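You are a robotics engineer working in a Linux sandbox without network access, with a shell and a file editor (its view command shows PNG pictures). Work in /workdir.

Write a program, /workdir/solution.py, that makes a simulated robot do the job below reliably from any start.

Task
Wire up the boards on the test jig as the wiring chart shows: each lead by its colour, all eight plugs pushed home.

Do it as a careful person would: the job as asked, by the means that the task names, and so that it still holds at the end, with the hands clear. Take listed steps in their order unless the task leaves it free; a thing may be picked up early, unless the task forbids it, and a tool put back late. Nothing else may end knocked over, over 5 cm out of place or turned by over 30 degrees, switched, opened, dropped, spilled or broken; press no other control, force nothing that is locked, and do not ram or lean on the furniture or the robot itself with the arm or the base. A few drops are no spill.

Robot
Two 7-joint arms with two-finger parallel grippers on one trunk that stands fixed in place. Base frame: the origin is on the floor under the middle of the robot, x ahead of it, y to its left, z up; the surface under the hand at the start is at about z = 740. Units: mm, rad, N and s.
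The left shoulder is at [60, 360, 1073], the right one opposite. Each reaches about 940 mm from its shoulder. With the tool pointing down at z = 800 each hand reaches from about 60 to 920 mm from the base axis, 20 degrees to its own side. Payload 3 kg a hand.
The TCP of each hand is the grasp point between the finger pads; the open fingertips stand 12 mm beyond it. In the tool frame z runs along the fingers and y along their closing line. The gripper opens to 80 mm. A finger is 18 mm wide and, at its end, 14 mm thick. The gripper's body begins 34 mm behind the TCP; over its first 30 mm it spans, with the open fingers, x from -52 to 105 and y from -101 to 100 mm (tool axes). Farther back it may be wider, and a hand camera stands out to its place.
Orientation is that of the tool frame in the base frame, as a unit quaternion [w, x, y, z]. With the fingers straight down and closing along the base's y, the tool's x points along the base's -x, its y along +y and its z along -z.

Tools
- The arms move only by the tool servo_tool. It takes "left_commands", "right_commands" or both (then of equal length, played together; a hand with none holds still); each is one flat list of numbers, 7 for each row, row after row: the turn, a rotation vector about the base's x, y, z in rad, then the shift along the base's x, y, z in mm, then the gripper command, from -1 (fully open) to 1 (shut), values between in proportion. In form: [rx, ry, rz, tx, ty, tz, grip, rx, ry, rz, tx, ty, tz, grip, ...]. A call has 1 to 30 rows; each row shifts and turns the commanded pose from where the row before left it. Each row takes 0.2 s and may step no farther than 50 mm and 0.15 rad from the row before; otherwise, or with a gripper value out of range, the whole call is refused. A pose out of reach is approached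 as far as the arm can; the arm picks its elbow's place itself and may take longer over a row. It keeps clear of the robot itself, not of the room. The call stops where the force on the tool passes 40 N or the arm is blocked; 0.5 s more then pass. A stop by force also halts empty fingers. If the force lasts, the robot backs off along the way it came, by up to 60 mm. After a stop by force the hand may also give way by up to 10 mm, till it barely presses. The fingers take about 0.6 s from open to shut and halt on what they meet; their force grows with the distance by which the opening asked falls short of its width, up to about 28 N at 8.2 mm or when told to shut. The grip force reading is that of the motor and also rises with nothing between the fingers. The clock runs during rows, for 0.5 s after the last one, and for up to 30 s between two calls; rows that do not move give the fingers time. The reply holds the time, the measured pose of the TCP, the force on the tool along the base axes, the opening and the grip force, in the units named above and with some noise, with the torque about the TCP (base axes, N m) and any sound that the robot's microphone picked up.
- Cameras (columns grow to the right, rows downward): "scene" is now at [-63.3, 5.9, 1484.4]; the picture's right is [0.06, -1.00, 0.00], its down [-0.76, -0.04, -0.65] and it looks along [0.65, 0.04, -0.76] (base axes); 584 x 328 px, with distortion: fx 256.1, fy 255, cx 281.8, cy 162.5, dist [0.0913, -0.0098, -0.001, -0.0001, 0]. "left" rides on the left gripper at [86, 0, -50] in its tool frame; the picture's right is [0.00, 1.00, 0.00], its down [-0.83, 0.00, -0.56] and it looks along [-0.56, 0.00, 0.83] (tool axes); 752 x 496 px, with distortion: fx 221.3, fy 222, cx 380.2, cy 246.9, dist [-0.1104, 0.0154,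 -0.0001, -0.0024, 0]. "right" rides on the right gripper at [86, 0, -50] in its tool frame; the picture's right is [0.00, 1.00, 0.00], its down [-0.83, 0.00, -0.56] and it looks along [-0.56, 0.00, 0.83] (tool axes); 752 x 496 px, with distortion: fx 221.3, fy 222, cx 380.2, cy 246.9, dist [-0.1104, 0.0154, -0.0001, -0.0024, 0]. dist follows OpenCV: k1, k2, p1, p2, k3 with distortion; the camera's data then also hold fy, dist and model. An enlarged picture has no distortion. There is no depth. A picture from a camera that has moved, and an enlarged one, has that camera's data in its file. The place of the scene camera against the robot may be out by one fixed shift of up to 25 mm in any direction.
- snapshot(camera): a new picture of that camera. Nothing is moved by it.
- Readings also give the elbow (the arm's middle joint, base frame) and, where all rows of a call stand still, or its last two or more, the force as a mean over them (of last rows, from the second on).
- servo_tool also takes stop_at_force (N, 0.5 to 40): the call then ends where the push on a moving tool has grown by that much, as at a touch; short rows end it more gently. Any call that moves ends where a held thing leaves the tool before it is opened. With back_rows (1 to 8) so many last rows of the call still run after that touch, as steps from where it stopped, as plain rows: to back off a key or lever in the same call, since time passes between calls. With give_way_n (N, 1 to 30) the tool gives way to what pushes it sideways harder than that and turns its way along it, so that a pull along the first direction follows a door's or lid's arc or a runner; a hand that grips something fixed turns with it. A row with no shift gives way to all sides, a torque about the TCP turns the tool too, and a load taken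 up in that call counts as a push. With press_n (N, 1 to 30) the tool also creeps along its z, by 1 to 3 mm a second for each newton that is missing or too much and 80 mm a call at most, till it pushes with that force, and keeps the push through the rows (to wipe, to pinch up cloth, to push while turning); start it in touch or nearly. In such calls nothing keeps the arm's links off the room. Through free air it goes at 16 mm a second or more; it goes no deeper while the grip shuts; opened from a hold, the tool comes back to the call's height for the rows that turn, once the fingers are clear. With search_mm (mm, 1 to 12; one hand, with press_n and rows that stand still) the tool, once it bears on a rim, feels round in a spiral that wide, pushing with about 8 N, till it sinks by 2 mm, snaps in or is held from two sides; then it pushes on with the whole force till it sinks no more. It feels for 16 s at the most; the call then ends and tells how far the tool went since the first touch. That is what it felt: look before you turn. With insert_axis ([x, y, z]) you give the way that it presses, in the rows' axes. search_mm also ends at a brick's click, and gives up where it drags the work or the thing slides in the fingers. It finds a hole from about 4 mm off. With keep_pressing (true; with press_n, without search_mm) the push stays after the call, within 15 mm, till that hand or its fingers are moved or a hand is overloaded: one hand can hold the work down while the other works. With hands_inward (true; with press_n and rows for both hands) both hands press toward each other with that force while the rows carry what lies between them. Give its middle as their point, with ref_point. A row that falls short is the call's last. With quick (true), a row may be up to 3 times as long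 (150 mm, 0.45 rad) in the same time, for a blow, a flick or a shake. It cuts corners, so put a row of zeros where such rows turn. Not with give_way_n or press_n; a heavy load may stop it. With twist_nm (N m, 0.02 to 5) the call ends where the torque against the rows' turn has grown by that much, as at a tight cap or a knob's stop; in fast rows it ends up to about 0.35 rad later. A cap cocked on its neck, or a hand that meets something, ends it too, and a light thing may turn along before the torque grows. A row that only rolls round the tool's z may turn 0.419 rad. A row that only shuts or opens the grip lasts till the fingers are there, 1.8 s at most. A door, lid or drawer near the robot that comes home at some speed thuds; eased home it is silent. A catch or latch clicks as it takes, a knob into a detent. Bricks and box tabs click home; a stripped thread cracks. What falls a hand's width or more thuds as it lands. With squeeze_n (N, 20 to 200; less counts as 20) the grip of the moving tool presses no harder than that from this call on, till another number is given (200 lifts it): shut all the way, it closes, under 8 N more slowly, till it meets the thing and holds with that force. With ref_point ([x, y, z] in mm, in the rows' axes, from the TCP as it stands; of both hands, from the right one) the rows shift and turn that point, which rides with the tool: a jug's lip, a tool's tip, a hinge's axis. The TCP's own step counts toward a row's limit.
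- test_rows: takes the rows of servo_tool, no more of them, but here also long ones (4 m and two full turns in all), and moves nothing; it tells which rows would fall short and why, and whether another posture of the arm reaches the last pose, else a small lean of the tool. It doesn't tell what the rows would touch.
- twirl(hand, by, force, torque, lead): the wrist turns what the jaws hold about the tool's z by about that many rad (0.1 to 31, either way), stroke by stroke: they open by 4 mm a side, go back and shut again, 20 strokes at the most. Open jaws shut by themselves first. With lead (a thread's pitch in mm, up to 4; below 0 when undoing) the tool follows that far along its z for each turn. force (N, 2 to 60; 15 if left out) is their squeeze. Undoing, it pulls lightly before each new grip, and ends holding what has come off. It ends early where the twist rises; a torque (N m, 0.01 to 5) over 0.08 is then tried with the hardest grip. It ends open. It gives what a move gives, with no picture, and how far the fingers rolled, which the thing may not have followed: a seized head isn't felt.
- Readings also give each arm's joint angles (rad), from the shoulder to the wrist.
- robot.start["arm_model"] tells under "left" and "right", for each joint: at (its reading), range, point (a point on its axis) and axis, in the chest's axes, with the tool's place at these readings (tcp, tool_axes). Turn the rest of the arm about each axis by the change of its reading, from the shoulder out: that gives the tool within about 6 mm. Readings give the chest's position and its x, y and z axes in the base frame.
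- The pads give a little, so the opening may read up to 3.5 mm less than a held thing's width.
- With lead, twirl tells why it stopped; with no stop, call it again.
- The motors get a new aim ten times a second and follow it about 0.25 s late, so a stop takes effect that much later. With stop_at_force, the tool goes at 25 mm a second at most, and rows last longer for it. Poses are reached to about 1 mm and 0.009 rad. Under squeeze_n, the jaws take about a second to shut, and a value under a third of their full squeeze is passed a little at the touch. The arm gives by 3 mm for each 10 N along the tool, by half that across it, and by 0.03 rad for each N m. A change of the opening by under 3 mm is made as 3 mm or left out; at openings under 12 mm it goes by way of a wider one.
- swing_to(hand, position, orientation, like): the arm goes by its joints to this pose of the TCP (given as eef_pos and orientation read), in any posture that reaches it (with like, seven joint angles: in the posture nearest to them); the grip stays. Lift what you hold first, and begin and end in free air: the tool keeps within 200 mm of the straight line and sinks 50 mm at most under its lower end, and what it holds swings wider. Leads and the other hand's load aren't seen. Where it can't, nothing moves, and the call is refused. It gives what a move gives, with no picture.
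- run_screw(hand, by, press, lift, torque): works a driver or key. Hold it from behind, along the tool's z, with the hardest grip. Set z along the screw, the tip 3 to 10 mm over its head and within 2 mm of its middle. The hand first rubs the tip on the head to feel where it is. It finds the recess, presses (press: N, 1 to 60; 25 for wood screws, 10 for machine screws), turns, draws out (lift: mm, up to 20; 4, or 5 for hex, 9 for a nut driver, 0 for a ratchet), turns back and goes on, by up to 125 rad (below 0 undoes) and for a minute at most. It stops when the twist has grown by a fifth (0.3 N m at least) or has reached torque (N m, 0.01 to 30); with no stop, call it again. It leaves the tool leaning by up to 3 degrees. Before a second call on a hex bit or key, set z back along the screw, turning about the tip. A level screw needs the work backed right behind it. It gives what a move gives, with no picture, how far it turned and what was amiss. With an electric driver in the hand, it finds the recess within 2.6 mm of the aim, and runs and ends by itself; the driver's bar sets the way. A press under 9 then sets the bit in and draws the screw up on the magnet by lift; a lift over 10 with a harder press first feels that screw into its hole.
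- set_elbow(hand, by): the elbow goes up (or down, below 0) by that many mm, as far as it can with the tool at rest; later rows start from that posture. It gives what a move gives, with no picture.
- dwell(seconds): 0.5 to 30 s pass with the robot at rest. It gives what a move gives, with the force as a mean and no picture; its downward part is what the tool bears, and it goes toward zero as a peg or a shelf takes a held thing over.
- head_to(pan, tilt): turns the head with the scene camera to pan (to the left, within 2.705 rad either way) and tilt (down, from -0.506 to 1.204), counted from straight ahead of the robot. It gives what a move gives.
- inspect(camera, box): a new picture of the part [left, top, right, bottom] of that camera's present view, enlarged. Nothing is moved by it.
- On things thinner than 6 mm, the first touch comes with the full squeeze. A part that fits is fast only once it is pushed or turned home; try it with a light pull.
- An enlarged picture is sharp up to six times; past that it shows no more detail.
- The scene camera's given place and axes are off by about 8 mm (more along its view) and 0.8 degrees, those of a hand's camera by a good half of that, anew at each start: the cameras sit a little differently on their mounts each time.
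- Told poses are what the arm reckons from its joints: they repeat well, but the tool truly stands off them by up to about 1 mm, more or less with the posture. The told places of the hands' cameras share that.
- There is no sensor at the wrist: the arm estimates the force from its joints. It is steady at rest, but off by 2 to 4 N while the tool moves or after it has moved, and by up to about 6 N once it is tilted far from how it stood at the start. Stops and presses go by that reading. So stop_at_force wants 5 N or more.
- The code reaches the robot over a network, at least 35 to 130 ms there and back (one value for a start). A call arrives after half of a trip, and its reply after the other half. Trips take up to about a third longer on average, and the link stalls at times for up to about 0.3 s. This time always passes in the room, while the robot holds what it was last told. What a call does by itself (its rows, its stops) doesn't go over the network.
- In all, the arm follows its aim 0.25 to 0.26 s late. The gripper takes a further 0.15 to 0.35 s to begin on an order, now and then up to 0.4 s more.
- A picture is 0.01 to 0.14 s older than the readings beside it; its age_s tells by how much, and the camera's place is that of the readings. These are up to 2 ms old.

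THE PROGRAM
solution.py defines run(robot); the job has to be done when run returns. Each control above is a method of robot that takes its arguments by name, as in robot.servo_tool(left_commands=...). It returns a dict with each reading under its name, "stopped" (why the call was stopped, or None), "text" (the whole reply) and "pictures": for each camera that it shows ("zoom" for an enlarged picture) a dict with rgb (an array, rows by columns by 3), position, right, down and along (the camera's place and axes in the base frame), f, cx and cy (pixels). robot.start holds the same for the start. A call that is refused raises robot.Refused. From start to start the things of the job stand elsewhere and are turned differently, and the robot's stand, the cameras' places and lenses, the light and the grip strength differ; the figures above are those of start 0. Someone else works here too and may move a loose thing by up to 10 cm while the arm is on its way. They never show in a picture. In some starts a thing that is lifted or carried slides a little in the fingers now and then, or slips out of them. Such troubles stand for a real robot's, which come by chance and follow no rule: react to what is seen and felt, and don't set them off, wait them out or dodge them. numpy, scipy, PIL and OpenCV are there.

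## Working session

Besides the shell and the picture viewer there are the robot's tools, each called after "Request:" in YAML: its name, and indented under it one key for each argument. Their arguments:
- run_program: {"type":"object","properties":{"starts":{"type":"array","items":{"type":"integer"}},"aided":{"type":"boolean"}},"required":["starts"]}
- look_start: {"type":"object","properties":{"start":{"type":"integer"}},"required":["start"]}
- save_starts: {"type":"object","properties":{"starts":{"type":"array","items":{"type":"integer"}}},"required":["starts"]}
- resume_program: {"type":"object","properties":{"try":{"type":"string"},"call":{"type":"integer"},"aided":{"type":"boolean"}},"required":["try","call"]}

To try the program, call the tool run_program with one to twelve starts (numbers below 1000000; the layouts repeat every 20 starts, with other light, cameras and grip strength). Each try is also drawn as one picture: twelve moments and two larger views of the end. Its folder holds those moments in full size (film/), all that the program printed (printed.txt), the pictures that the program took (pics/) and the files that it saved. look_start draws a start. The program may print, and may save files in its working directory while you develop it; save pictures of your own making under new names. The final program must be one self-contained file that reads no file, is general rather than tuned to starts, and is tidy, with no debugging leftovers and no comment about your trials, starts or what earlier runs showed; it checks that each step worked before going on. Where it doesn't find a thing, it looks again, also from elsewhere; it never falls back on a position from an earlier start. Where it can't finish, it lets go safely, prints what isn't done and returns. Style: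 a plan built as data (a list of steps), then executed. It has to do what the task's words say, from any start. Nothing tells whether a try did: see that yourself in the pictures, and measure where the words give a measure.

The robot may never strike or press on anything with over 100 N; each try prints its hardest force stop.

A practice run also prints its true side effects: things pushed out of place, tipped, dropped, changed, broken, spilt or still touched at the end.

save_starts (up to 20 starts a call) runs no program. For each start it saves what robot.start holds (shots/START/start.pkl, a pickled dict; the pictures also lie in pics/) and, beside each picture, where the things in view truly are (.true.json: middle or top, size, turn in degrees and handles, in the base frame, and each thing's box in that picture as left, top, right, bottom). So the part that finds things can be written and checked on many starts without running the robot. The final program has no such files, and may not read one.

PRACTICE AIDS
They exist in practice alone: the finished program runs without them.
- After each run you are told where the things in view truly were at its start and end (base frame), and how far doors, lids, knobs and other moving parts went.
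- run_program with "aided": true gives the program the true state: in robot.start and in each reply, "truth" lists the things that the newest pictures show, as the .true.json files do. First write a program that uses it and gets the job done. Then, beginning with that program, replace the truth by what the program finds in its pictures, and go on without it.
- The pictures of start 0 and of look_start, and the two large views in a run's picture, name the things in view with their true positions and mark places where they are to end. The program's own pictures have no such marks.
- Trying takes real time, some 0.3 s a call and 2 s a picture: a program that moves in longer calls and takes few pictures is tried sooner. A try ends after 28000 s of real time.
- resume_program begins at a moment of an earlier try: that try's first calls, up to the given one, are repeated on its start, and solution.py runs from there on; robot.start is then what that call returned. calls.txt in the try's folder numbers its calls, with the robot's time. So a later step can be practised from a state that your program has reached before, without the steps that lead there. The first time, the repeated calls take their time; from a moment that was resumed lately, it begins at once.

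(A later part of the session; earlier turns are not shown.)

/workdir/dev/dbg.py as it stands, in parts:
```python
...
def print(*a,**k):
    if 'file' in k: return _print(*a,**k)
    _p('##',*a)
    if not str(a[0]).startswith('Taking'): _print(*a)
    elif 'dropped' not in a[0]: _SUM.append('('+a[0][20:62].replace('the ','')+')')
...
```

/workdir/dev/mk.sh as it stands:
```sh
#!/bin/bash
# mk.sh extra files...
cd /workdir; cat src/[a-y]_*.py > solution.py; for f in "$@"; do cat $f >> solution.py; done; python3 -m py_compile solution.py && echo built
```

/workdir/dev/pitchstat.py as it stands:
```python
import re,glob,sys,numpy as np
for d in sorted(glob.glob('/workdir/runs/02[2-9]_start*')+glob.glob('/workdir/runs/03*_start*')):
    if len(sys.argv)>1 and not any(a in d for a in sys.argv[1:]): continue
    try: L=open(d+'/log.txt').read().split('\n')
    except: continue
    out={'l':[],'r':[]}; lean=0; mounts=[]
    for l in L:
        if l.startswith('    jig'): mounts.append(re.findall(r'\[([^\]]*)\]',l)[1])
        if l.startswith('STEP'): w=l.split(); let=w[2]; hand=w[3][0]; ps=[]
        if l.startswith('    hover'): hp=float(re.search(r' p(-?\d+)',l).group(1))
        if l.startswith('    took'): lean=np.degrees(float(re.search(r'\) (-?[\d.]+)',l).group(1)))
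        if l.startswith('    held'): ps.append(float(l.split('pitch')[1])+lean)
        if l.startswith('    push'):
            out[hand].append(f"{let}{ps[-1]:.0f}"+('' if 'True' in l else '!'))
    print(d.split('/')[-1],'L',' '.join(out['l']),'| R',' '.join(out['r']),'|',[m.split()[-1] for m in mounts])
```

Request:
run_program:
  starts: [89,90,84,91,94,97,98,22]

```text
start 89: the program ran to its end; ended at 656 s after 429 calls; force stops 0; side effects: none; picture: runs/034_start89/film.png
truly, at the start (base frame, mm): yellow lead middle [482.0, 308.0, 743.0]; yellow plug middle [581.0, 274.0, 747.0], turned -129.0 degrees; yellow plug middle [536.0, 218.0, 747.0], turned -129.0 degrees; orange lead middle [555.0, 143.0, 743.0]; orange plug middle [656.0, 173.0, 747.0], turned -93.0 degrees; orange plug middle [651.0, 101.0, 747.0], turned -93.0 degrees; blue lead middle [520.0, 50.0, 743.0]; blue plug middle [623.0, 30.0, 747.0], turned -121.0 degrees; blue plug middle [586.0, -31.0, 747.0], turned -121.0 degrees; green lead middle [457.0, -150.0, 743.0]; green plug middle [553.0, -102.0, 747.0], turned -83.0 degrees; green plug middle [562.0, -173.0, 747.0], turned -83.0 degrees; wiring chart middle [903.0, 51.0, 873.0], turned -92.0 degrees
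truly, at the end (base frame, mm): yellow lead middle [589.0, 263.0, 757.0]; yellow plug middle [685.0, 324.0, 772.0], turned -90.0 degrees; yellow plug middle [685.0, 204.0, 772.0], turned -90.0 degrees; orange lead middle [587.0, 125.0, 757.0]; orange plug middle [685.0, 154.0, 772.0], turned -90.0 degrees; orange plug middle [685.0, 96.0, 772.0], turned -90.0 degrees; blue lead middle [587.0, -85.0, 757.0]; blue plug middle [684.0, -48.0, 772.0], turned -90.0 degrees; blue plug middle [685.0, -121.0, 772.0], turned -90.0 degrees; green lead middle [603.0, -106.0, 756.0]; green plug middle [687.0, 0.0, 772.0], turned -90.0 degrees; green plug middle [687.0, -211.0, 772.0], turned -90.0 degrees; cloth middle [599.0, -526.0, 760.0], its own corners [[507.0, -492.0, 753.0], [544.0, -540.0, 741.0], [655.0, -621.0, 743.0], [600.0, -452.0, 741.0]], 23% lying open
All eight plugs are home.
~G DROPc J H G pull G DROPc E D C DROPl C DROPl C A K G ?K ?J ?H POP ?K ?J ?H ?G ?E ?D ?C ?A | t 653.8 pics 131 elbow 373.0

start 90: the program ran to its end; ended at 593 s after 381 calls; force stops 0; side effects: none; picture: runs/034_start90/film.png
truly, at the start (base frame, mm): yellow lead middle [454.0, 268.0, 743.0]; yellow plug middle [559.0, 262.0, 747.0], turned -113.0 degrees; yellow plug middle [531.0, 196.0, 747.0], turned -113.0 degrees; orange lead middle [538.0, 83.0, 743.0]; orange plug middle [634.0, 124.0, 747.0], turned -87.0 degrees; orange plug middle [638.0, 53.0, 747.0], turned -87.0 degrees; blue lead middle [522.0, -122.0, 743.0]; blue plug middle [589.0, -49.0, 747.0], turned -54.0 degrees; blue plug middle [631.0, -108.0, 747.0], turned -54.0 degrees; green lead middle [427.0, -201.0, 743.0]; green plug middle [529.0, -168.0, 747.0], turned -92.0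 degrees; green plug middle [527.0, -240.0, 747.0], turned -92.0 degrees; wiring chart middle [900.0, 81.0, 873.0], turned -90.0 degrees; cloth middle [599.0, -576.0, 760.0], its own corners [[507.0, -542.0, 753.0], [543.0, -591.0, 741.0], [655.0, -672.0, 743.0], [599.0, -502.0, 741.0]], 23% lying open
truly, at the end (base frame, mm): yellow lead middle [589.0, 213.0, 757.0]; yellow plug middle [685.0, 273.0, 772.0], turned -90.0 degrees; yellow plug middle [685.0, 154.0, 772.0], turned -90.0 degrees; orange lead middle [587.0, 74.0, 757.0]; orange plug middle [685.0, 103.0, 771.0], turned -90.0 degrees; orange plug middle [685.0, 45.0, 772.0], turned -90.0 degrees; blue lead middle [589.0, -120.0, 758.0]; blue plug middle [685.0, -98.0, 772.0], turned -90.0 degrees; blue plug middle [684.0, -171.0, 773.0], turned -90.0 degrees; green lead middle [601.0, -156.0, 763.0]; green plug middle [687.0, -50.0, 772.0], turned -90.0 degrees; green plug middle [687.0, -261.0, 772.0], turned -90.0 degrees; cloth middle [599.0, -576.0, 760.0], its own corners [[507.0, -542.0, 753.0], [543.0, -591.0, 741.0], [655.0, -672.0, 743.0], [599.0, -502.0, 741.0]], 23% lying open
All eight plugs are home.
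~G J DROPc J DROPs H DROPl H J K G DROPc G E D C A ?A ?C ?D ?E ?G ?H ?J ?K | t 590.7 pics 115 elbow 376.1

start 84: the program ran to its end; ended at 577 s after 398 calls; force stops 0; side effects: none; picture: runs/034_start84/film.png
truly, at the start (base frame, mm): yellow lead middle [387.0, 217.0, 743.0]; yellow plug middle [460.0, 292.0, 747.0], turned -64.0 degrees; yellow plug middle [492.0, 228.0, 747.0], turned -64.0 degrees; orange lead middle [438.0, 65.0, 743.0]; orange plug middle [532.0, 113.0, 747.0], turned -83.0 degrees; orange plug middle [541.0, 41.0, 747.0], turned -83.0 degrees; blue lead middle [443.0, -41.0, 743.0]; blue plug middle [537.0, 1.0, 747.0], turned -82.0 degrees; blue plug middle [546.0, -70.0, 747.0], turned -82.0 degrees; green lead middle [293.0, -94.0, 741.0]; green plug middle [399.0, -81.0, 747.0], turned -102.0 degrees; green plug middle [384.0, -152.0, 747.0], turned -102.0 degrees; wiring chart middle [801.0, 38.0, 873.0], turned -91.0 degrees
truly, at the end (base frame, mm): yellow lead middle [489.0, 264.0, 757.0]; yellow plug middle [585.0, 324.0, 772.0], turned -91.0 degrees; yellow plug middle [585.0, 204.0, 772.0], turned -90.0 degrees; orange lead middle [487.0, 125.0, 757.0]; orange plug middle [585.0, 153.0, 772.0], turned -90.0 degrees; orange plug middle [585.0, 95.0, 772.0], turned -90.0 degrees; blue lead middle [487.0, -80.0, 757.0]; blue plug middle [585.0, -49.0, 772.0], turned -90.0 degrees; blue plug middle [584.0, -121.0, 772.0], turned -90.0 degrees; green lead middle [502.0, -106.0, 762.0]; green plug middle [587.0, -1.0, 772.0], turned -90.0 degrees; green plug middle [587.0, -211.0, 772.0], turned -90.0 degrees; cloth middle [499.0, -526.0, 760.0], its own corners [[407.0, -492.0, 753.0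], [443.0, -541.0, 741.0], [555.0, -622.0, 743.0], [499.0, -452.0, 741.0]], 23% lying open
All eight plugs are home.
~G DROPc J H pull H DROPc H D E DROPl E C A DROPl A G K ?K ?J ?H ?G ?E ?D ?C ?A | t 575.0 pics 116 elbow 361.9

start 91: the program ran to its end; ended at 610 s after 402 calls; force stops 0; side effects: none; picture: runs/034_start91/film.png
truly, at the start (base frame, mm): yellow lead middle [475.0, 169.0, 744.0]; yellow plug middle [549.0, 244.0, 747.0], turned -64.0 degrees; yellow plug middle [579.0, 179.0, 747.0], turned -65.0 degrees; orange lead middle [557.0, 177.0, 743.0]; orange plug middle [651.0, 224.0, 747.0], turned -84.0 degrees; orange plug middle [659.0, 152.0, 747.0], turned -84.0 degrees; blue lead middle [537.0, -11.0, 743.0]; blue plug middle [642.0, -19.0, 747.0], turned -115.0 degrees; blue plug middle [611.0, -85.0, 747.0], turned -115.0 degrees; green lead middle [539.0, -190.0, 743.0]; green plug middle [646.0, -187.0, 747.0], turned -108.0 degrees; green plug middle [624.0, -255.0, 747.0], turned -108.0 degrees; cloth middle [599.0, -576.0, 760.0], its own corners [[507.0, -542.0, 753.0], [544.0, -590.0, 741.0], [655.0, -671.0, 743.0], [600.0, -502.0, 741.0]], 23% lying open
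truly, at the end (base frame, mm): yellow lead middle [589.0, 213.0, 757.0]; yellow plug middle [685.0, 274.0, 772.0], turned -90.0 degrees; yellow plug middle [685.0, 154.0, 772.0], turned -90.0 degrees; orange lead middle [587.0, 75.0, 757.0]; orange plug middle [685.0, 104.0, 772.0], turned -90.0 degrees; orange plug middle [685.0, 46.0, 772.0], turned -90.0 degrees; blue lead middle [587.0, -132.0, 755.0]; blue plug middle [684.0, -98.0, 772.0], turned -90.0 degrees; blue plug middle [684.0, -170.0, 771.0], turned -92.0 degrees; green lead middle [603.0, -155.0, 756.0]; green plug middle [687.0, -50.0, 772.0], turned -90.0 degrees; green plug middle [687.0, -261.0, 772.0], turned -90.0 degrees; cloth middle [599.0, -576.0, 760.0], its own corners [[507.0, -542.0, 753.0], [544.0, -590.0, 741.0], [655.0, -671.0, 743.0], [600.0, -502.0, 741.0]], 23% lying open
All eight plugs are home.
~G DROPc J H DROPc H DROPs H G K DROPl K pull K ~C E D C A ?A ?C ?D ?E ?G ?H ?J ?K | t 607.2 pics 120 elbow 370.2

start 94: the program ran to its end; ended at 555 s after 365 calls; force stops 0; side effects: none; picture: runs/034_start94/film.png
truly, at the start (base frame, mm): yellow lead middle [548.0, 239.0, 743.0]; yellow plug middle [641.0, 290.0, 747.0], turned -81.0 degrees; yellow plug middle [652.0, 218.0, 747.0], turned -81.0 degrees; orange lead middle [566.0, 120.0, 743.0]; orange plug middle [668.0, 94.0, 747.0], turned -124.0 degrees; orange plug middle [628.0, 34.0, 747.0], turned -124.0 degrees; blue lead middle [534.0, -85.0, 743.0]; blue plug middle [636.0, -59.0, 747.0], turned -96.0 degrees; blue plug middle [629.0, -131.0, 747.0], turned -96.0 degrees; green lead middle [509.0, -256.0, 743.0]; green plug middle [597.0, -195.0, 747.0], turned -74.0 degrees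; green plug middle [616.0, -264.0, 747.0], turned -74.0 degrees
truly, at the end (base frame, mm): yellow lead middle [639.0, 213.0, 757.0]; yellow plug middle [735.0, 274.0, 772.0], turned -90.0 degrees; yellow plug middle [735.0, 153.0, 772.0], turned -90.0 degrees; orange lead middle [637.0, 76.0, 757.0]; orange plug middle [735.0, 104.0, 772.0], turned -91.0 degrees; orange plug middle [735.0, 46.0, 772.0], turned -90.0 degrees; blue lead middle [637.0, -136.0, 756.0]; blue plug middle [734.0, -99.0, 772.0], turned -89.0 degrees; blue plug middle [734.0, -171.0, 772.0], turned -90.0 degrees; green lead middle [652.0, -156.0, 762.0]; green plug middle [737.0, -51.0, 772.0], turned -90.0 degrees; green plug middle [737.0, -261.0, 772.0], turned -90.0 degrees; cloth middle [649.0, -576.0, 760.0], its own corners [[557.0, -542.0, 753.0], [593.0, -591.0, 741.0], [705.0, -672.0, 743.0], [649.0, -502.0, 741.0]], 23% lying open
All eight plugs are home.
~G DROPc J DROPc J DROPc J H G K E D C DROPl C A ?A ?C ?D ?E ?G ?H ?J ?K | t 552.7 pics 109 elbow 370.1

start 97: the program ran to its end; ended at 581 s after 386 calls; force stops 0; side effects: none; picture: runs/034_start97/film.png
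truly, at the start (base frame, mm): yellow lead middle [473.0, 266.0, 743.0]; yellow plug middle [573.0, 296.0, 747.0], turned -93.0 degrees; yellow plug middle [569.0, 224.0, 747.0], turned -93.0 degrees; orange lead middle [454.0, 12.0, 743.0]; orange plug middle [538.0, 76.0, 747.0], turned -73.0 degrees; orange plug middle [560.0, 7.0, 747.0], turned -72.0 degrees; blue lead middle [544.0, 16.0, 743.0]; blue plug middle [647.0, -3.0, 747.0], turned -121.0 degrees; blue plug middle [611.0, -65.0, 747.0], turned -121.0 degrees; green lead middle [446.0, -221.0, 743.0]; green plug middle [546.0, -182.0, 747.0], turned -88.0 degrees; green plug middle [548.0, -254.0, 747.0], turned -88.0 degrees
truly, at the end (base frame, mm): yellow lead middle [589.0, 213.0, 756.0]; yellow plug middle [685.0, 274.0, 772.0], turned -90.0 degrees; yellow plug middle [685.0, 154.0, 772.0], turned -90.0 degrees; orange lead middle [587.0, 77.0, 758.0]; orange plug middle [685.0, 104.0, 772.0], turned -90.0 degrees; orange plug middle [685.0, 46.0, 772.0], turned -90.0 degrees; blue lead middle [587.0, -135.0, 757.0]; blue plug middle [685.0, -98.0, 772.0], turned -90.0 degrees; blue plug middle [685.0, -171.0, 772.0], turned -90.0 degrees; green lead middle [602.0, -155.0, 762.0]; green plug middle [687.0, -50.0, 772.0], turned -90.0 degrees; green plug middle [687.0, -261.0, 772.0], turned -90.0 degrees; cloth middle [599.0, -576.0, 760.0], its own corners [[507.0, -542.0, 753.0], [544.0, -590.0, 741.0], [655.0, -671.0, 743.0], [600.0, -502.0, 741.0]], 23% lying open
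All eight plugs are home.
D DROPc D E DROPs E C DROPc C DROPl C A ~G J H G K ?K ?J ?H ?G ?E ?D ?C ?A | t 578.6 pics 115 elbow 366.1

start 98: the program ran to its end; ended at 585 s after 393 calls; force stops 0; side effects: none; picture: runs/034_start98/film.png
truly, at the start (base frame, mm): yellow lead middle [546.0, 281.0, 743.0]; yellow plug middle [641.0, 326.0, 747.0], turned -84.0 degrees; yellow plug middle [649.0, 255.0, 747.0], turned -84.0 degrees; orange lead middle [552.0, 61.0, 743.0]; orange plug middle [649.0, 101.0, 747.0], turned -88.0 degrees; orange plug middle [653.0, 29.0, 747.0], turned -88.0 degrees; blue lead middle [546.0, -32.0, 743.0]; blue plug middle [650.0, -17.0, 747.0], turned -102.0 degrees; blue plug middle [636.0, -87.0, 747.0], turned -102.0 degrees; green lead middle [500.0, -194.0, 743.0]; green plug middle [605.0, -174.0, 747.0], turned -99.0 degrees; green plug middle [594.0, -245.0, 747.0], turned -99.0 degrees; cloth middle [599.0, -576.0, 760.0], its own corners [[507.0, -542.0, 753.0], [544.0, -590.0, 741.0], [655.0, -671.0, 743.0], [600.0, -502.0, 741.0]], 23% lying open; wiring chart middle [891.0, 57.0, 873.0], turned -90.0 degrees
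truly, at the end (base frame, mm): yellow lead middle [589.0, 213.0, 757.0]; yellow plug middle [685.0, 274.0, 772.0], turned -90.0 degrees; yellow plug middle [684.0, 153.0, 772.0], turned -89.0 degrees; orange lead middle [587.0, 74.0, 757.0]; orange plug middle [685.0, 104.0, 772.0], turned -90.0 degrees; orange plug middle [685.0, 46.0, 772.0], turned -90.0 degrees; blue lead middle [587.0, -135.0, 757.0]; blue plug middle [685.0, -98.0, 772.0], turned -90.0 degrees; blue plug middle [684.0, -171.0, 773.0], turned -90.0 degrees; green lead middle [601.0, -156.0, 763.0]; green plug middle [687.0, -50.0, 772.0], turned -90.0 degrees; green plug middle [687.0, -261.0, 772.0], turned -90.0 degrees; cloth middle [599.0, -576.0, 760.0], its own corners [[507.0, -542.0, 753.0], [544.0, -590.0, 741.0], [655.0, -671.0, 743.0], [600.0, -502.0, 741.0]], 23% lying open
All eight plugs are home.
~G J DROPl H J E D C DROPc A DROPl C A DROPc A G K ?K ?J ?H ?G ?E ?D ?C ?A | t 582.8 pics 116 elbow 368.1

start 22: the program ran to its end; ended at 575 s after 382 calls; force stops 0; side effects: none; picture: runs/034_start22/film.png
truly, at the start (base frame, mm): yellow lead middle [480.0, 251.0, 743.0]; yellow plug middle [580.0, 286.0, 747.0], turned -91.0 degrees; yellow plug middle [579.0, 214.0, 747.0], turned -90.0 degrees; orange lead middle [577.0, 56.0, 743.0]; orange plug middle [660.0, 121.0, 747.0], turned -72.0 degrees; orange plug middle [682.0, 52.0, 747.0], turned -72.0 degrees; blue lead middle [541.0, -35.0, 743.0]; blue plug middle [643.0, -7.0, 747.0], turned -95.0 degrees; blue plug middle [636.0, -79.0, 747.0], turned -95.0 degrees; green lead middle [542.0, -160.0, 743.0]; green plug middle [644.0, -127.0, 747.0], turned -91.0 degrees; green plug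 middle [642.0, -199.0, 747.0], turned -91.0 degrees; wiring chart middle [947.0, 49.0, 873.0], turned -92.0 degrees; cloth middle [649.0, -526.0, 760.0], its own corners [[557.0, -492.0, 753.0], [594.0, -540.0, 741.0], [705.0, -621.0, 743.0], [650.0, -452.0, 741.0]], 23% lying open
truly, at the end (base frame, mm): yellow lead middle [639.0, 264.0, 756.0]; yellow plug middle [735.0, 324.0, 772.0], turned -90.0 degrees; yellow plug middle [735.0, 204.0, 772.0], turned -90.0 degrees; orange lead middle [637.0, 124.0, 757.0]; orange plug middle [734.0, 153.0, 772.0], turned -88.0 degrees; orange plug middle [735.0, 96.0, 772.0], turned -90.0 degrees; blue lead middle [637.0, -85.0, 757.0]; blue plug middle [734.0, -48.0, 772.0], turned -90.0 degrees; blue plug middle [735.0, -121.0, 772.0], turned -90.0 degrees; green lead middle [652.0, -106.0, 762.0]; green plug middle [737.0, 0.0, 772.0], turned -90.0 degrees; green plug middle [737.0, -211.0, 772.0], turned -90.0 degrees; cloth middle [649.0, -526.0, 760.0], its own corners [[557.0, -492.0, 753.0], [594.0, -540.0, 741.0], [705.0, -621.0, 743.0], [650.0, -452.0, 741.0]], 23% lying open
All eight plugs are home.
~G J DROPc H DROPc H J DROPl J C DROPc A C D E G K ?K ?J ?H ?G ?E ?D ?C ?A | t 572.0 pics 114 elbow 372.0
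```

```bash
cd /workdir/runs; grep -h "socket " 034_start89/log.txt | cut -c1-100; awk '/STEP make_sure H/{n++} n==1' 034_start89/log.txt | cut -c1-230 | head -18; python3 ../dev/pitchstat.py 034_; cat 034_start*/log.txt | grep "socket " | sed 's/.*array(\[//; s/\]).*//' | tr ',' ' ' | python3 -c "
import sys,numpy as np
a=np.array([l.split() for l in sys.stdin if len(l.split())==3],float); print(a.mean(0),a.std(0),a.min(0),a.max(0))"; cat 034_start*/log.txt | grep -c "went since";  cat 034_start*/log.txt | grep -c "    push"
```

```text
    socket K (array([ 0.2,  0.4, -0.1]), np.True_)
    socket J (array([ 0.3, -0.2,  0.2]), np.True_)
    socket H (array([-1.3, -1. ,  0.2]), np.False_)
    socket K (array([ 0.2,  0.3, -0.1]), np.True_)
    socket J (array([ 0.4, -0.4,  0. ]), np.True_)
    socket H (array([ 0.2, -0.2,  0.5]), np.True_)
    socket G (array([ 0.3, -0.1,  0.5]), np.True_)
    socket E (array([ 0.3, -0.1,  0.3]), np.True_)
    socket D (array([0.6, 0.1, 0.2]), np.True_)
    socket C (array([ 0.4,  0.2, -0.6]), np.True_)
    socket A (array([ 0.3,  0. , -0.2]), np.True_)
STEP make_sure H right None None call 365
  [pic 109 right look_from_both_sides call 367 t 570.7]
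  [pic 110 right look_from_both_sides call 369 t 572.5]
    fit blue [683.2 -49.5 771.8] y1 p-0 1.00
    socket H (array([-1.3, -1. ,  0.2]), np.False_)
  [pic 111 right hover call 371 t 574.2]
    hover blue [683.2 -49.6 771.8] y1 p-0 [0.1 0.1 0.2 0.  0.  0.  0.  0.  0.  0.  0.  0. ] False
    took (-2.0, 7.0) 0.0 [680.4 -49.  778.6] 20.2
  [call 376 right [657.9, -49.3, 778.0] F [0.0, -0.9, 2.7] open 20.2 ['heard: pop'] ]
  [pic 112 right sight_held call 378 t 583.3]
    fit blue [648.7 -50.7 773. ] y0 p-1 1.00
    held [ 1.9 -1.  -5.9] pitch -1.1
    hole off [-0.   0.   0.2]
  [pic 113 right sight_held call 380 t 584.9]
    fit blue [662.1 -48.6 772.5] y0 p-0 1.00
    held [ 1.5 -0.9 -5.5] pitch -1.3
    lined up [-3.8  0.  -0.1]
  [call 383 right [681.5, -48.2, 778.0] F [-0.8, 0.2, 2.3] open 20.2 ['the right tool went since the first touch: [7.0, -0.2, 0.8]', 'heard: snap', 'stopped in row 2 (right hand): it sank and bears again, or is held from two sides
034_start22 L A0 C0 D0 E0 | R H0 J0 G1 K1 | ['1.9', '-10.6']
034_start84 L D2 E1 C1 A1 | R J1 H1 G-0 K1 | ['-4.2', '7.1']
034_start89 L E0 D1 C0 A-0 | R J0 H3 K0 G1 H-1 | ['4.3', '-3.']
034_start90 L E1 D0 C1 A1 | R H0 J0 K-0 G-6 | ['3.', '2.']
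034_start91 L E1 D0 C-0 A-1 | R J1 H0 G1 K0 | ['-1.7', '15.2']
034_start94 L E2 D0 C-0 A-0 | R J0 H0 G-0 K1 | ['2.7', '-6.4']
034_start97 L D1 E-0 C-0 A-0 | R J0 H0 G5 K1 | ['3.7', '-3.2']
034_start98 L E4 D1 C1 A1 | R H0 J-0 G0 K4 | ['-8.9', '0.9']
[ 0.18358209 -0.05970149 -0.05820896] [0.30741921 0.44050842 0.59729471] [-1.3 -1.6 -2.2] [0.7 2.1 2.6]
70
65
```

```bash
cd /workdir/dev && ./mk.sh && cat ../src/b_jig.py && awk 'length>120{print FILENAME": "FNR": "length}' ../solution.py; wc -l ../solution.py; python3 -m pyflakes ../solution.py 2>&1 | head; grep -n -i "debug\|trial\|start [0-9]\|layout\|open(\|pickle\|todo" ../solution.py
```

```text
built
# ---------------------------------------------------------------- seeing the jig

@dataclass
class Jig:
    """The middle of the row of holes, and the heading along which plugs go in."""
    middle: np.ndarray
    yaw: float

    @property
    def axes(self):
        return turned(self.yaw)

    @property
    def table(self):
        return self.middle[2] - HOLE_HEIGHT

    def at(self, ahead, left, up=0.0):
        return self.middle + self.axes @ np.array([ahead, left, up])

    def local(self, points):
        return (points - self.middle) @ self.axes

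    def hole(self, letter):
        return self.at(0.0, SOCKETS[letter][0])

    def seated(self, letter, colour):
        """A plug as it sits when it is home."""
        return Plug(colour, self.at(-BODY_LENGTH / 2, SOCKETS[letter][0]), self.axes)


def find_holes(view, height, yaw=0.0):
    """Dark spots with a socket's shape and size, as (pixel, kind, place)."""
    grey = cv2.GaussianBlur(view.rgb.astype(np.float32).mean(2), (0, 0), 0.7) + 4
    middle = view.on_plane(np.array(grey.shape[::-1]) / 2, height * UP, UP)
    size = int(np.clip(12 * view.scale(middle), 7, 121))
    darkness = grey / cv2.morphologyEx(grey, cv2.MORPH_CLOSE, np.ones((size, size), np.uint8))
    face = turned(yaw)
    holes = []
    for level in (0.42, 0.55, 0.68):
        count, labels, stats, centres = cv2.connectedComponentsWithStats((darkness < level).astype(np.uint8))
        for i in range(1, count):
            left, top, wide, high, area = stats[i]
            pixel = centres[i]
            cut = min(left, top, grey.shape[1] - left - wide, grey.shape[0] - top - high) < 2
            if cut or area < 8 or any(np.hypot(*(pixel - h[0])) < max(wide, high) / 2 for h in holes):
                continue
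            place = view.on_plane(pixel, height * UP, UP)
            if not 30 < (place - view.place) @ view.axes[:, 2] < 900:
                continue
            rows, columns = np.nonzero(labels[top:top + high, left:left + wide] == i)
            spread = np.cov(columns, rows) + np.eye(2) / 12
            if area < 0.91 * 4 * np.pi * np.sqrt(np.linalg.det(spread)):
                continue
            to_face = np.linalg.pinv((view.project(place + face.T[1:]) - pixel).T)
            extent = 4 * np.sqrt(np.diag(to_face @ spread @ to_face.T))
            misfit = {kind: np.abs(np.log(extent / known)).max() for kind, known in HOLE_SIZE.items()}
            kind = min(misfit, key=misfit.get)
            if misfit[kind] < 0.35:
                holes.append((pixel, kind, place))
    return holes


def match_row(holes, eye):
    """The jig whose row of sockets explains most of the holes seen from eye, or None."""
    places = np.array([hole[2] for hole in holes])
    offsets = np.array([offset for offset, _ in SOCKETS.values()])
    alike = np.array([[(kind == "flat") == (hole[1] == "flat") for hole in holes] for _, kind in SOCKETS.values()])
    best, jig = 4.2, None
    for i, j in permutations(range(len(holes)), 2):
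        step = places[i] - places[j]
        length = np.linalg.norm(step)
        if length < 150 or step[1] < 0.85 * length:
            continue
        spans = np.abs((offsets[:, None] - offsets) / length - 1) < 0.12
        for a, b in zip(*np.nonzero(spans & alike[:, [i]] & alike[:, j])):
            along = step / (offsets[a] - offsets[b])
            row = places[j] + np.outer(offsets - offsets[b], along)
            miss = np.where(alike, np.linalg.norm(row[:, None] - places, axis=2), np.inf).min(1)
            score = np.clip(1 - (miss / 4.5) ** 2, 0, None).sum()
            if score > best:
                middle = eye + (places[j] - offsets[b] * along - eye) / np.linalg.norm(along)
                best, jig = score, Jig(middle, heading(along) - np.pi / 2)
    return jig


def adjust(sightings, jig):
    """Fit the jig's place and the camera's mount to the holes seen in several views.

    Pictures tell the height poorly, so the table is held at TABLE_Z unless they clearly disagree.
    Gives the jig, the mount and, for each view, the number of holes that agree with them.
    """
    def pair_up(view, holes, gate):
        pairs = []
        for letter, (_, kind) in SOCKETS.items():
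            pixel = view.project(jig.hole(letter))
            alike = [h[0] for h in holes if (h[1] == "flat") == (kind == "flat")]
            near = min(alike, key=lambda p: np.hypot(*(p - pixel)), default=None)
            if near is not None and np.hypot(*(near - pixel)) < gate * view.scale(jig.hole(letter)):
                pairs.append((letter, near))
        return pairs

    def residuals(values):
        trial = Jig(values[6:9], values[9])
        out = [values[:3] / 15, values[3:6] / 0.025, [(trial.table - TABLE_Z) / doubt]]
        for (view, _), pairs in zip(sightings, paired):
            view.remount(values[:6])
            for letter, pixel in pairs:
                hole = trial.hole(letter)
                out.append((view.project(hole) - pixel) / (0.5 + 0.25 * view.scale(hole)))
        return np.concatenate(out)

    mount = np.zeros(6)
    for gate in (14.0, 4.0, 2.0):
        doubt = 0.25 if gate < 3 and abs(jig.table - TABLE_Z) < 6 else 1.5
        for view, _ in sightings:
            view.remount(mount)
        paired = [pair_up(view, holes, gate) for view, holes in sightings]
        start = np.concatenate([mount, jig.middle, [jig.yaw]])
        values = least_squares(residuals, start, loss="soft_l1", x_scale=[1] * 3 + [0.005] * 3 + [1] * 3 + [0.005]).x
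        mount, jig = values[:6], Jig(values[6:9], values[9])
    for view, _ in sightings:
        view.remount(mount)
    return jig, mount, [len(pair_up(view, holes, 2.0)) for view, holes in sightings]


# ---------------------------------------------------------------- reading the chart

def chart_sheet(jig, spacing):
    """A grid of points over the place behind the jig where the chart leans; rows run downward."""
    left, up = np.meshgrid(np.arange(330.0, -330.0, -spacing), np.arange(240.0, 20.0, -spacing))
    return jig.middle + np.stack([115 + up / 3, left, up], -1) @ jig.axes.T


def line_ends(mask):
    """The columns at which the largest U-shaped line in a mask has its two upper ends, or None."""
    count, labels, stats, _ = cv2.connectedComponentsWithStats(mask.astype(np.uint8))
    for i in sorted(range(1, count), key=lambda i: -stats[i, 4]):
        left, top, wide, high, area = stats[i]
        if min(wide, high) < 22 or area > 0.65 * wide * high:
            continue
        shape = labels[top:top + high, left:left + wide] == i
        filled = np.flatnonzero(shape[:high // 2].any(0))
        legs = np.split(filled, np.flatnonzero(np.diff(filled) > 5) + 1)
        if len(legs) == 2 and all(len(leg) < 20 for leg in legs):
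            return [left + leg[0] + np.nonzero(shape[:high // 2, leg[0]:leg[-1] + 1])[1].mean() for leg in legs]
    return None


def read_chart(view, jig):
    """For each colour, the two sockets that its line joins on the chart; None if that is not clear.

    The chart draws the row of sockets to scale, so the lines' ends are matched against that row.
    """
    masks = colour_masks(view.sample(view.rgb, chart_sheet(jig, 1.0)))
    ends = {colour: line_ends(mask) for colour, mask in masks.items()}
    if None in ends.values():
        return None
    columns = np.concatenate(list(ends.values()))
    letters = list(SOCKETS)
    row = -np.array([offset for offset, _ in SOCKETS.values()])
    fits = np.array([[kind == LEADS[colour]["kind"] for _, kind in SOCKETS.values()] for colour in ends for _ in "ab"])
    readings = set()
    for scale in np.arange(0.4, 0.9, 0.005):
        for anchor in row[fits[0]]:
            drawn = columns[0] + scale * (row - anchor)
            nearest = np.where(fits, np.abs(columns[:, None] - drawn), np.inf).argmin(1)
            curve = np.polyfit(row[nearest], columns, 2) if len(set(nearest)) == 8 else None
            if curve is not None and abs(curve[0]) < 1.5e-4 * scale and \
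                    np.abs(np.polyval(curve, row[nearest]) - columns).max() < 7 * scale:
                readings.add(tuple(nearest))
    if len(readings) != 1:
        return None
    nearest = readings.pop()
    return {colour: (letters[nearest[2 * k]], letters[nearest[2 * k + 1]]) for k, colour in enumerate(ends)}


1386 ../solution.py
python3.13: No module named pyflakes
257:        trial = Jig(values[6:9], values[9])
258:        out = [values[:3] / 15, values[3:6] / 0.025, [(trial.table - TABLE_Z) / doubt]]
262:                hole = trial.hole(letter)
477:            trial = guess.moved(values)
479:                (np.sum(view.project(trial.at(points)) * normals, 1) - target) / view.scale(plug.place)
```

```bash
cd /workdir/dev && sed -i 's/\btrial\b/candidate/g' ../src/*.py && ./mk.sh && awk 'length>120{print FILENAME": "FNR": "length}' ../solution.py; grep -n "candidate" ../solution.py; python3 - <<'E'
import ast,re
s=open('/workdir/solution.py').read(); t=ast.parse(s)
names=[n.name for n in ast.walk(t) if isinstance(n,(ast.FunctionDef,ast.ClassDef))]+[x.id for n in t.body if isinstance(n,ast.Assign) for tt in n.targets for x in ast.walk(tt) if isinstance(x,ast.Name)]+[a.asname or a.name for n in t.body if isinstance(n,(ast.Import,ast.ImportFrom)) for a in n.names]
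print([n for n in set(names) if len(re.findall(r'\b'+n+r'\b',s))<2])
E
cp ../solution.py sol_final_a.py; sed -n '/^def level_pitch/,/^def sight_held/p' ../solution.py; tail -c 200 ../solution.py
```

```text
built
257:        candidate = Jig(values[6:9], values[9])
258:        out = [values[:3] / 15, values[3:6] / 0.025, [(candidate.table - TABLE_Z) / doubt]]
262:                hole = candidate.hole(letter)
477:            candidate = guess.moved(values)
479:                (np.sum(view.project(candidate.at(points)) * normals, 1) - target) / view.scale(plug.place)
[]
def level_pitch(hand):
    """The tool's pitch at which the held plug lies level."""
    return hand.angles[1] - hand.held.out_of(hand).pitch


def back_off(hand, gap):
    """Bring the held plug's tip at least some way back from the sockets."""
    overhang = hand.jig.local(hand.held.out_of(hand).tip)[0] + gap
    if overhang > 0:
        hand.shift(-overhang * hand.jig.axes[:, 0], stop_at_force=TOUCH_FORCE)


def tilted(hand):
    """Whether the held plug sits at such a tilt that the tool can't make up for it."""
    return abs(level_pitch(hand)) > MOST_PITCH


def carry(hand, place):
    """Lift the held plug over the others, and bring the TCP over a place with the plug facing the jig."""
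    back_off(hand, 8.0)
    height, (yaw, pitch, _) = hand.jig.table + CARRY_HEIGHT, hand.angles
    hand.go((np.append(hand.place[:2], height), yaw, pitch),
            (np.append(place[:2], height), hand.jig.yaw, pitch if tilted(hand) else level_pitch(hand)),
            stop_at_force=TOUCH_FORCE)


def flatten(hand):
    """Press the held plug on the table and drag its low end along, so that it turns level in the fingers."""
    back_off(hand, 45.0)
    plug = hand.held.out_of(hand)
    lying = hand.jig.table + BODY_HEIGHT / 2
    sink = (BODY_LENGTH / 2 + plug.pin) * abs(np.sin(plug.pitch))
    hand.shift((lying + sink - plug.place[2]) * UP, stop_at_force=TOUCH_FORCE)
    drag = 2.5 * sink * np.sign(plug.pitch) * hand.jig.axes[:, 0]
    hand.shift(drag + (hand.jig.table + FINGERTIP - 6 - hand.place[2]) * UP, pace=3.0, stop_at_force=32.0)
    hand.held = Plug(plug.colour, np.append(hand.held.out_of(hand).place[:2], lying), turned(plug.yaw)).within(hand)


def put_down(hand):
    """Lay the held plug on the table, clear of the jig, and let go of it."""
    back_off(hand, 30.0)
    drop = min(hand.held.out_of(hand).place[2] - BODY_HEIGHT / 2, hand.place[2] - FINGERTIP - 1) - hand.jig.table
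    hand.shift(-(drop - 0.5) * UP, stop_at_force=TOUCH_FORCE - 4)
    release(hand)


def sight_held(hand, also):
 trouble:
        print(f"Stopping: {trouble}")
    for hand in job.rig.hands.values():
        with suppress(Trouble, robot.Refused):
            let_go(hand)
            hand.park()
    report(job)
```

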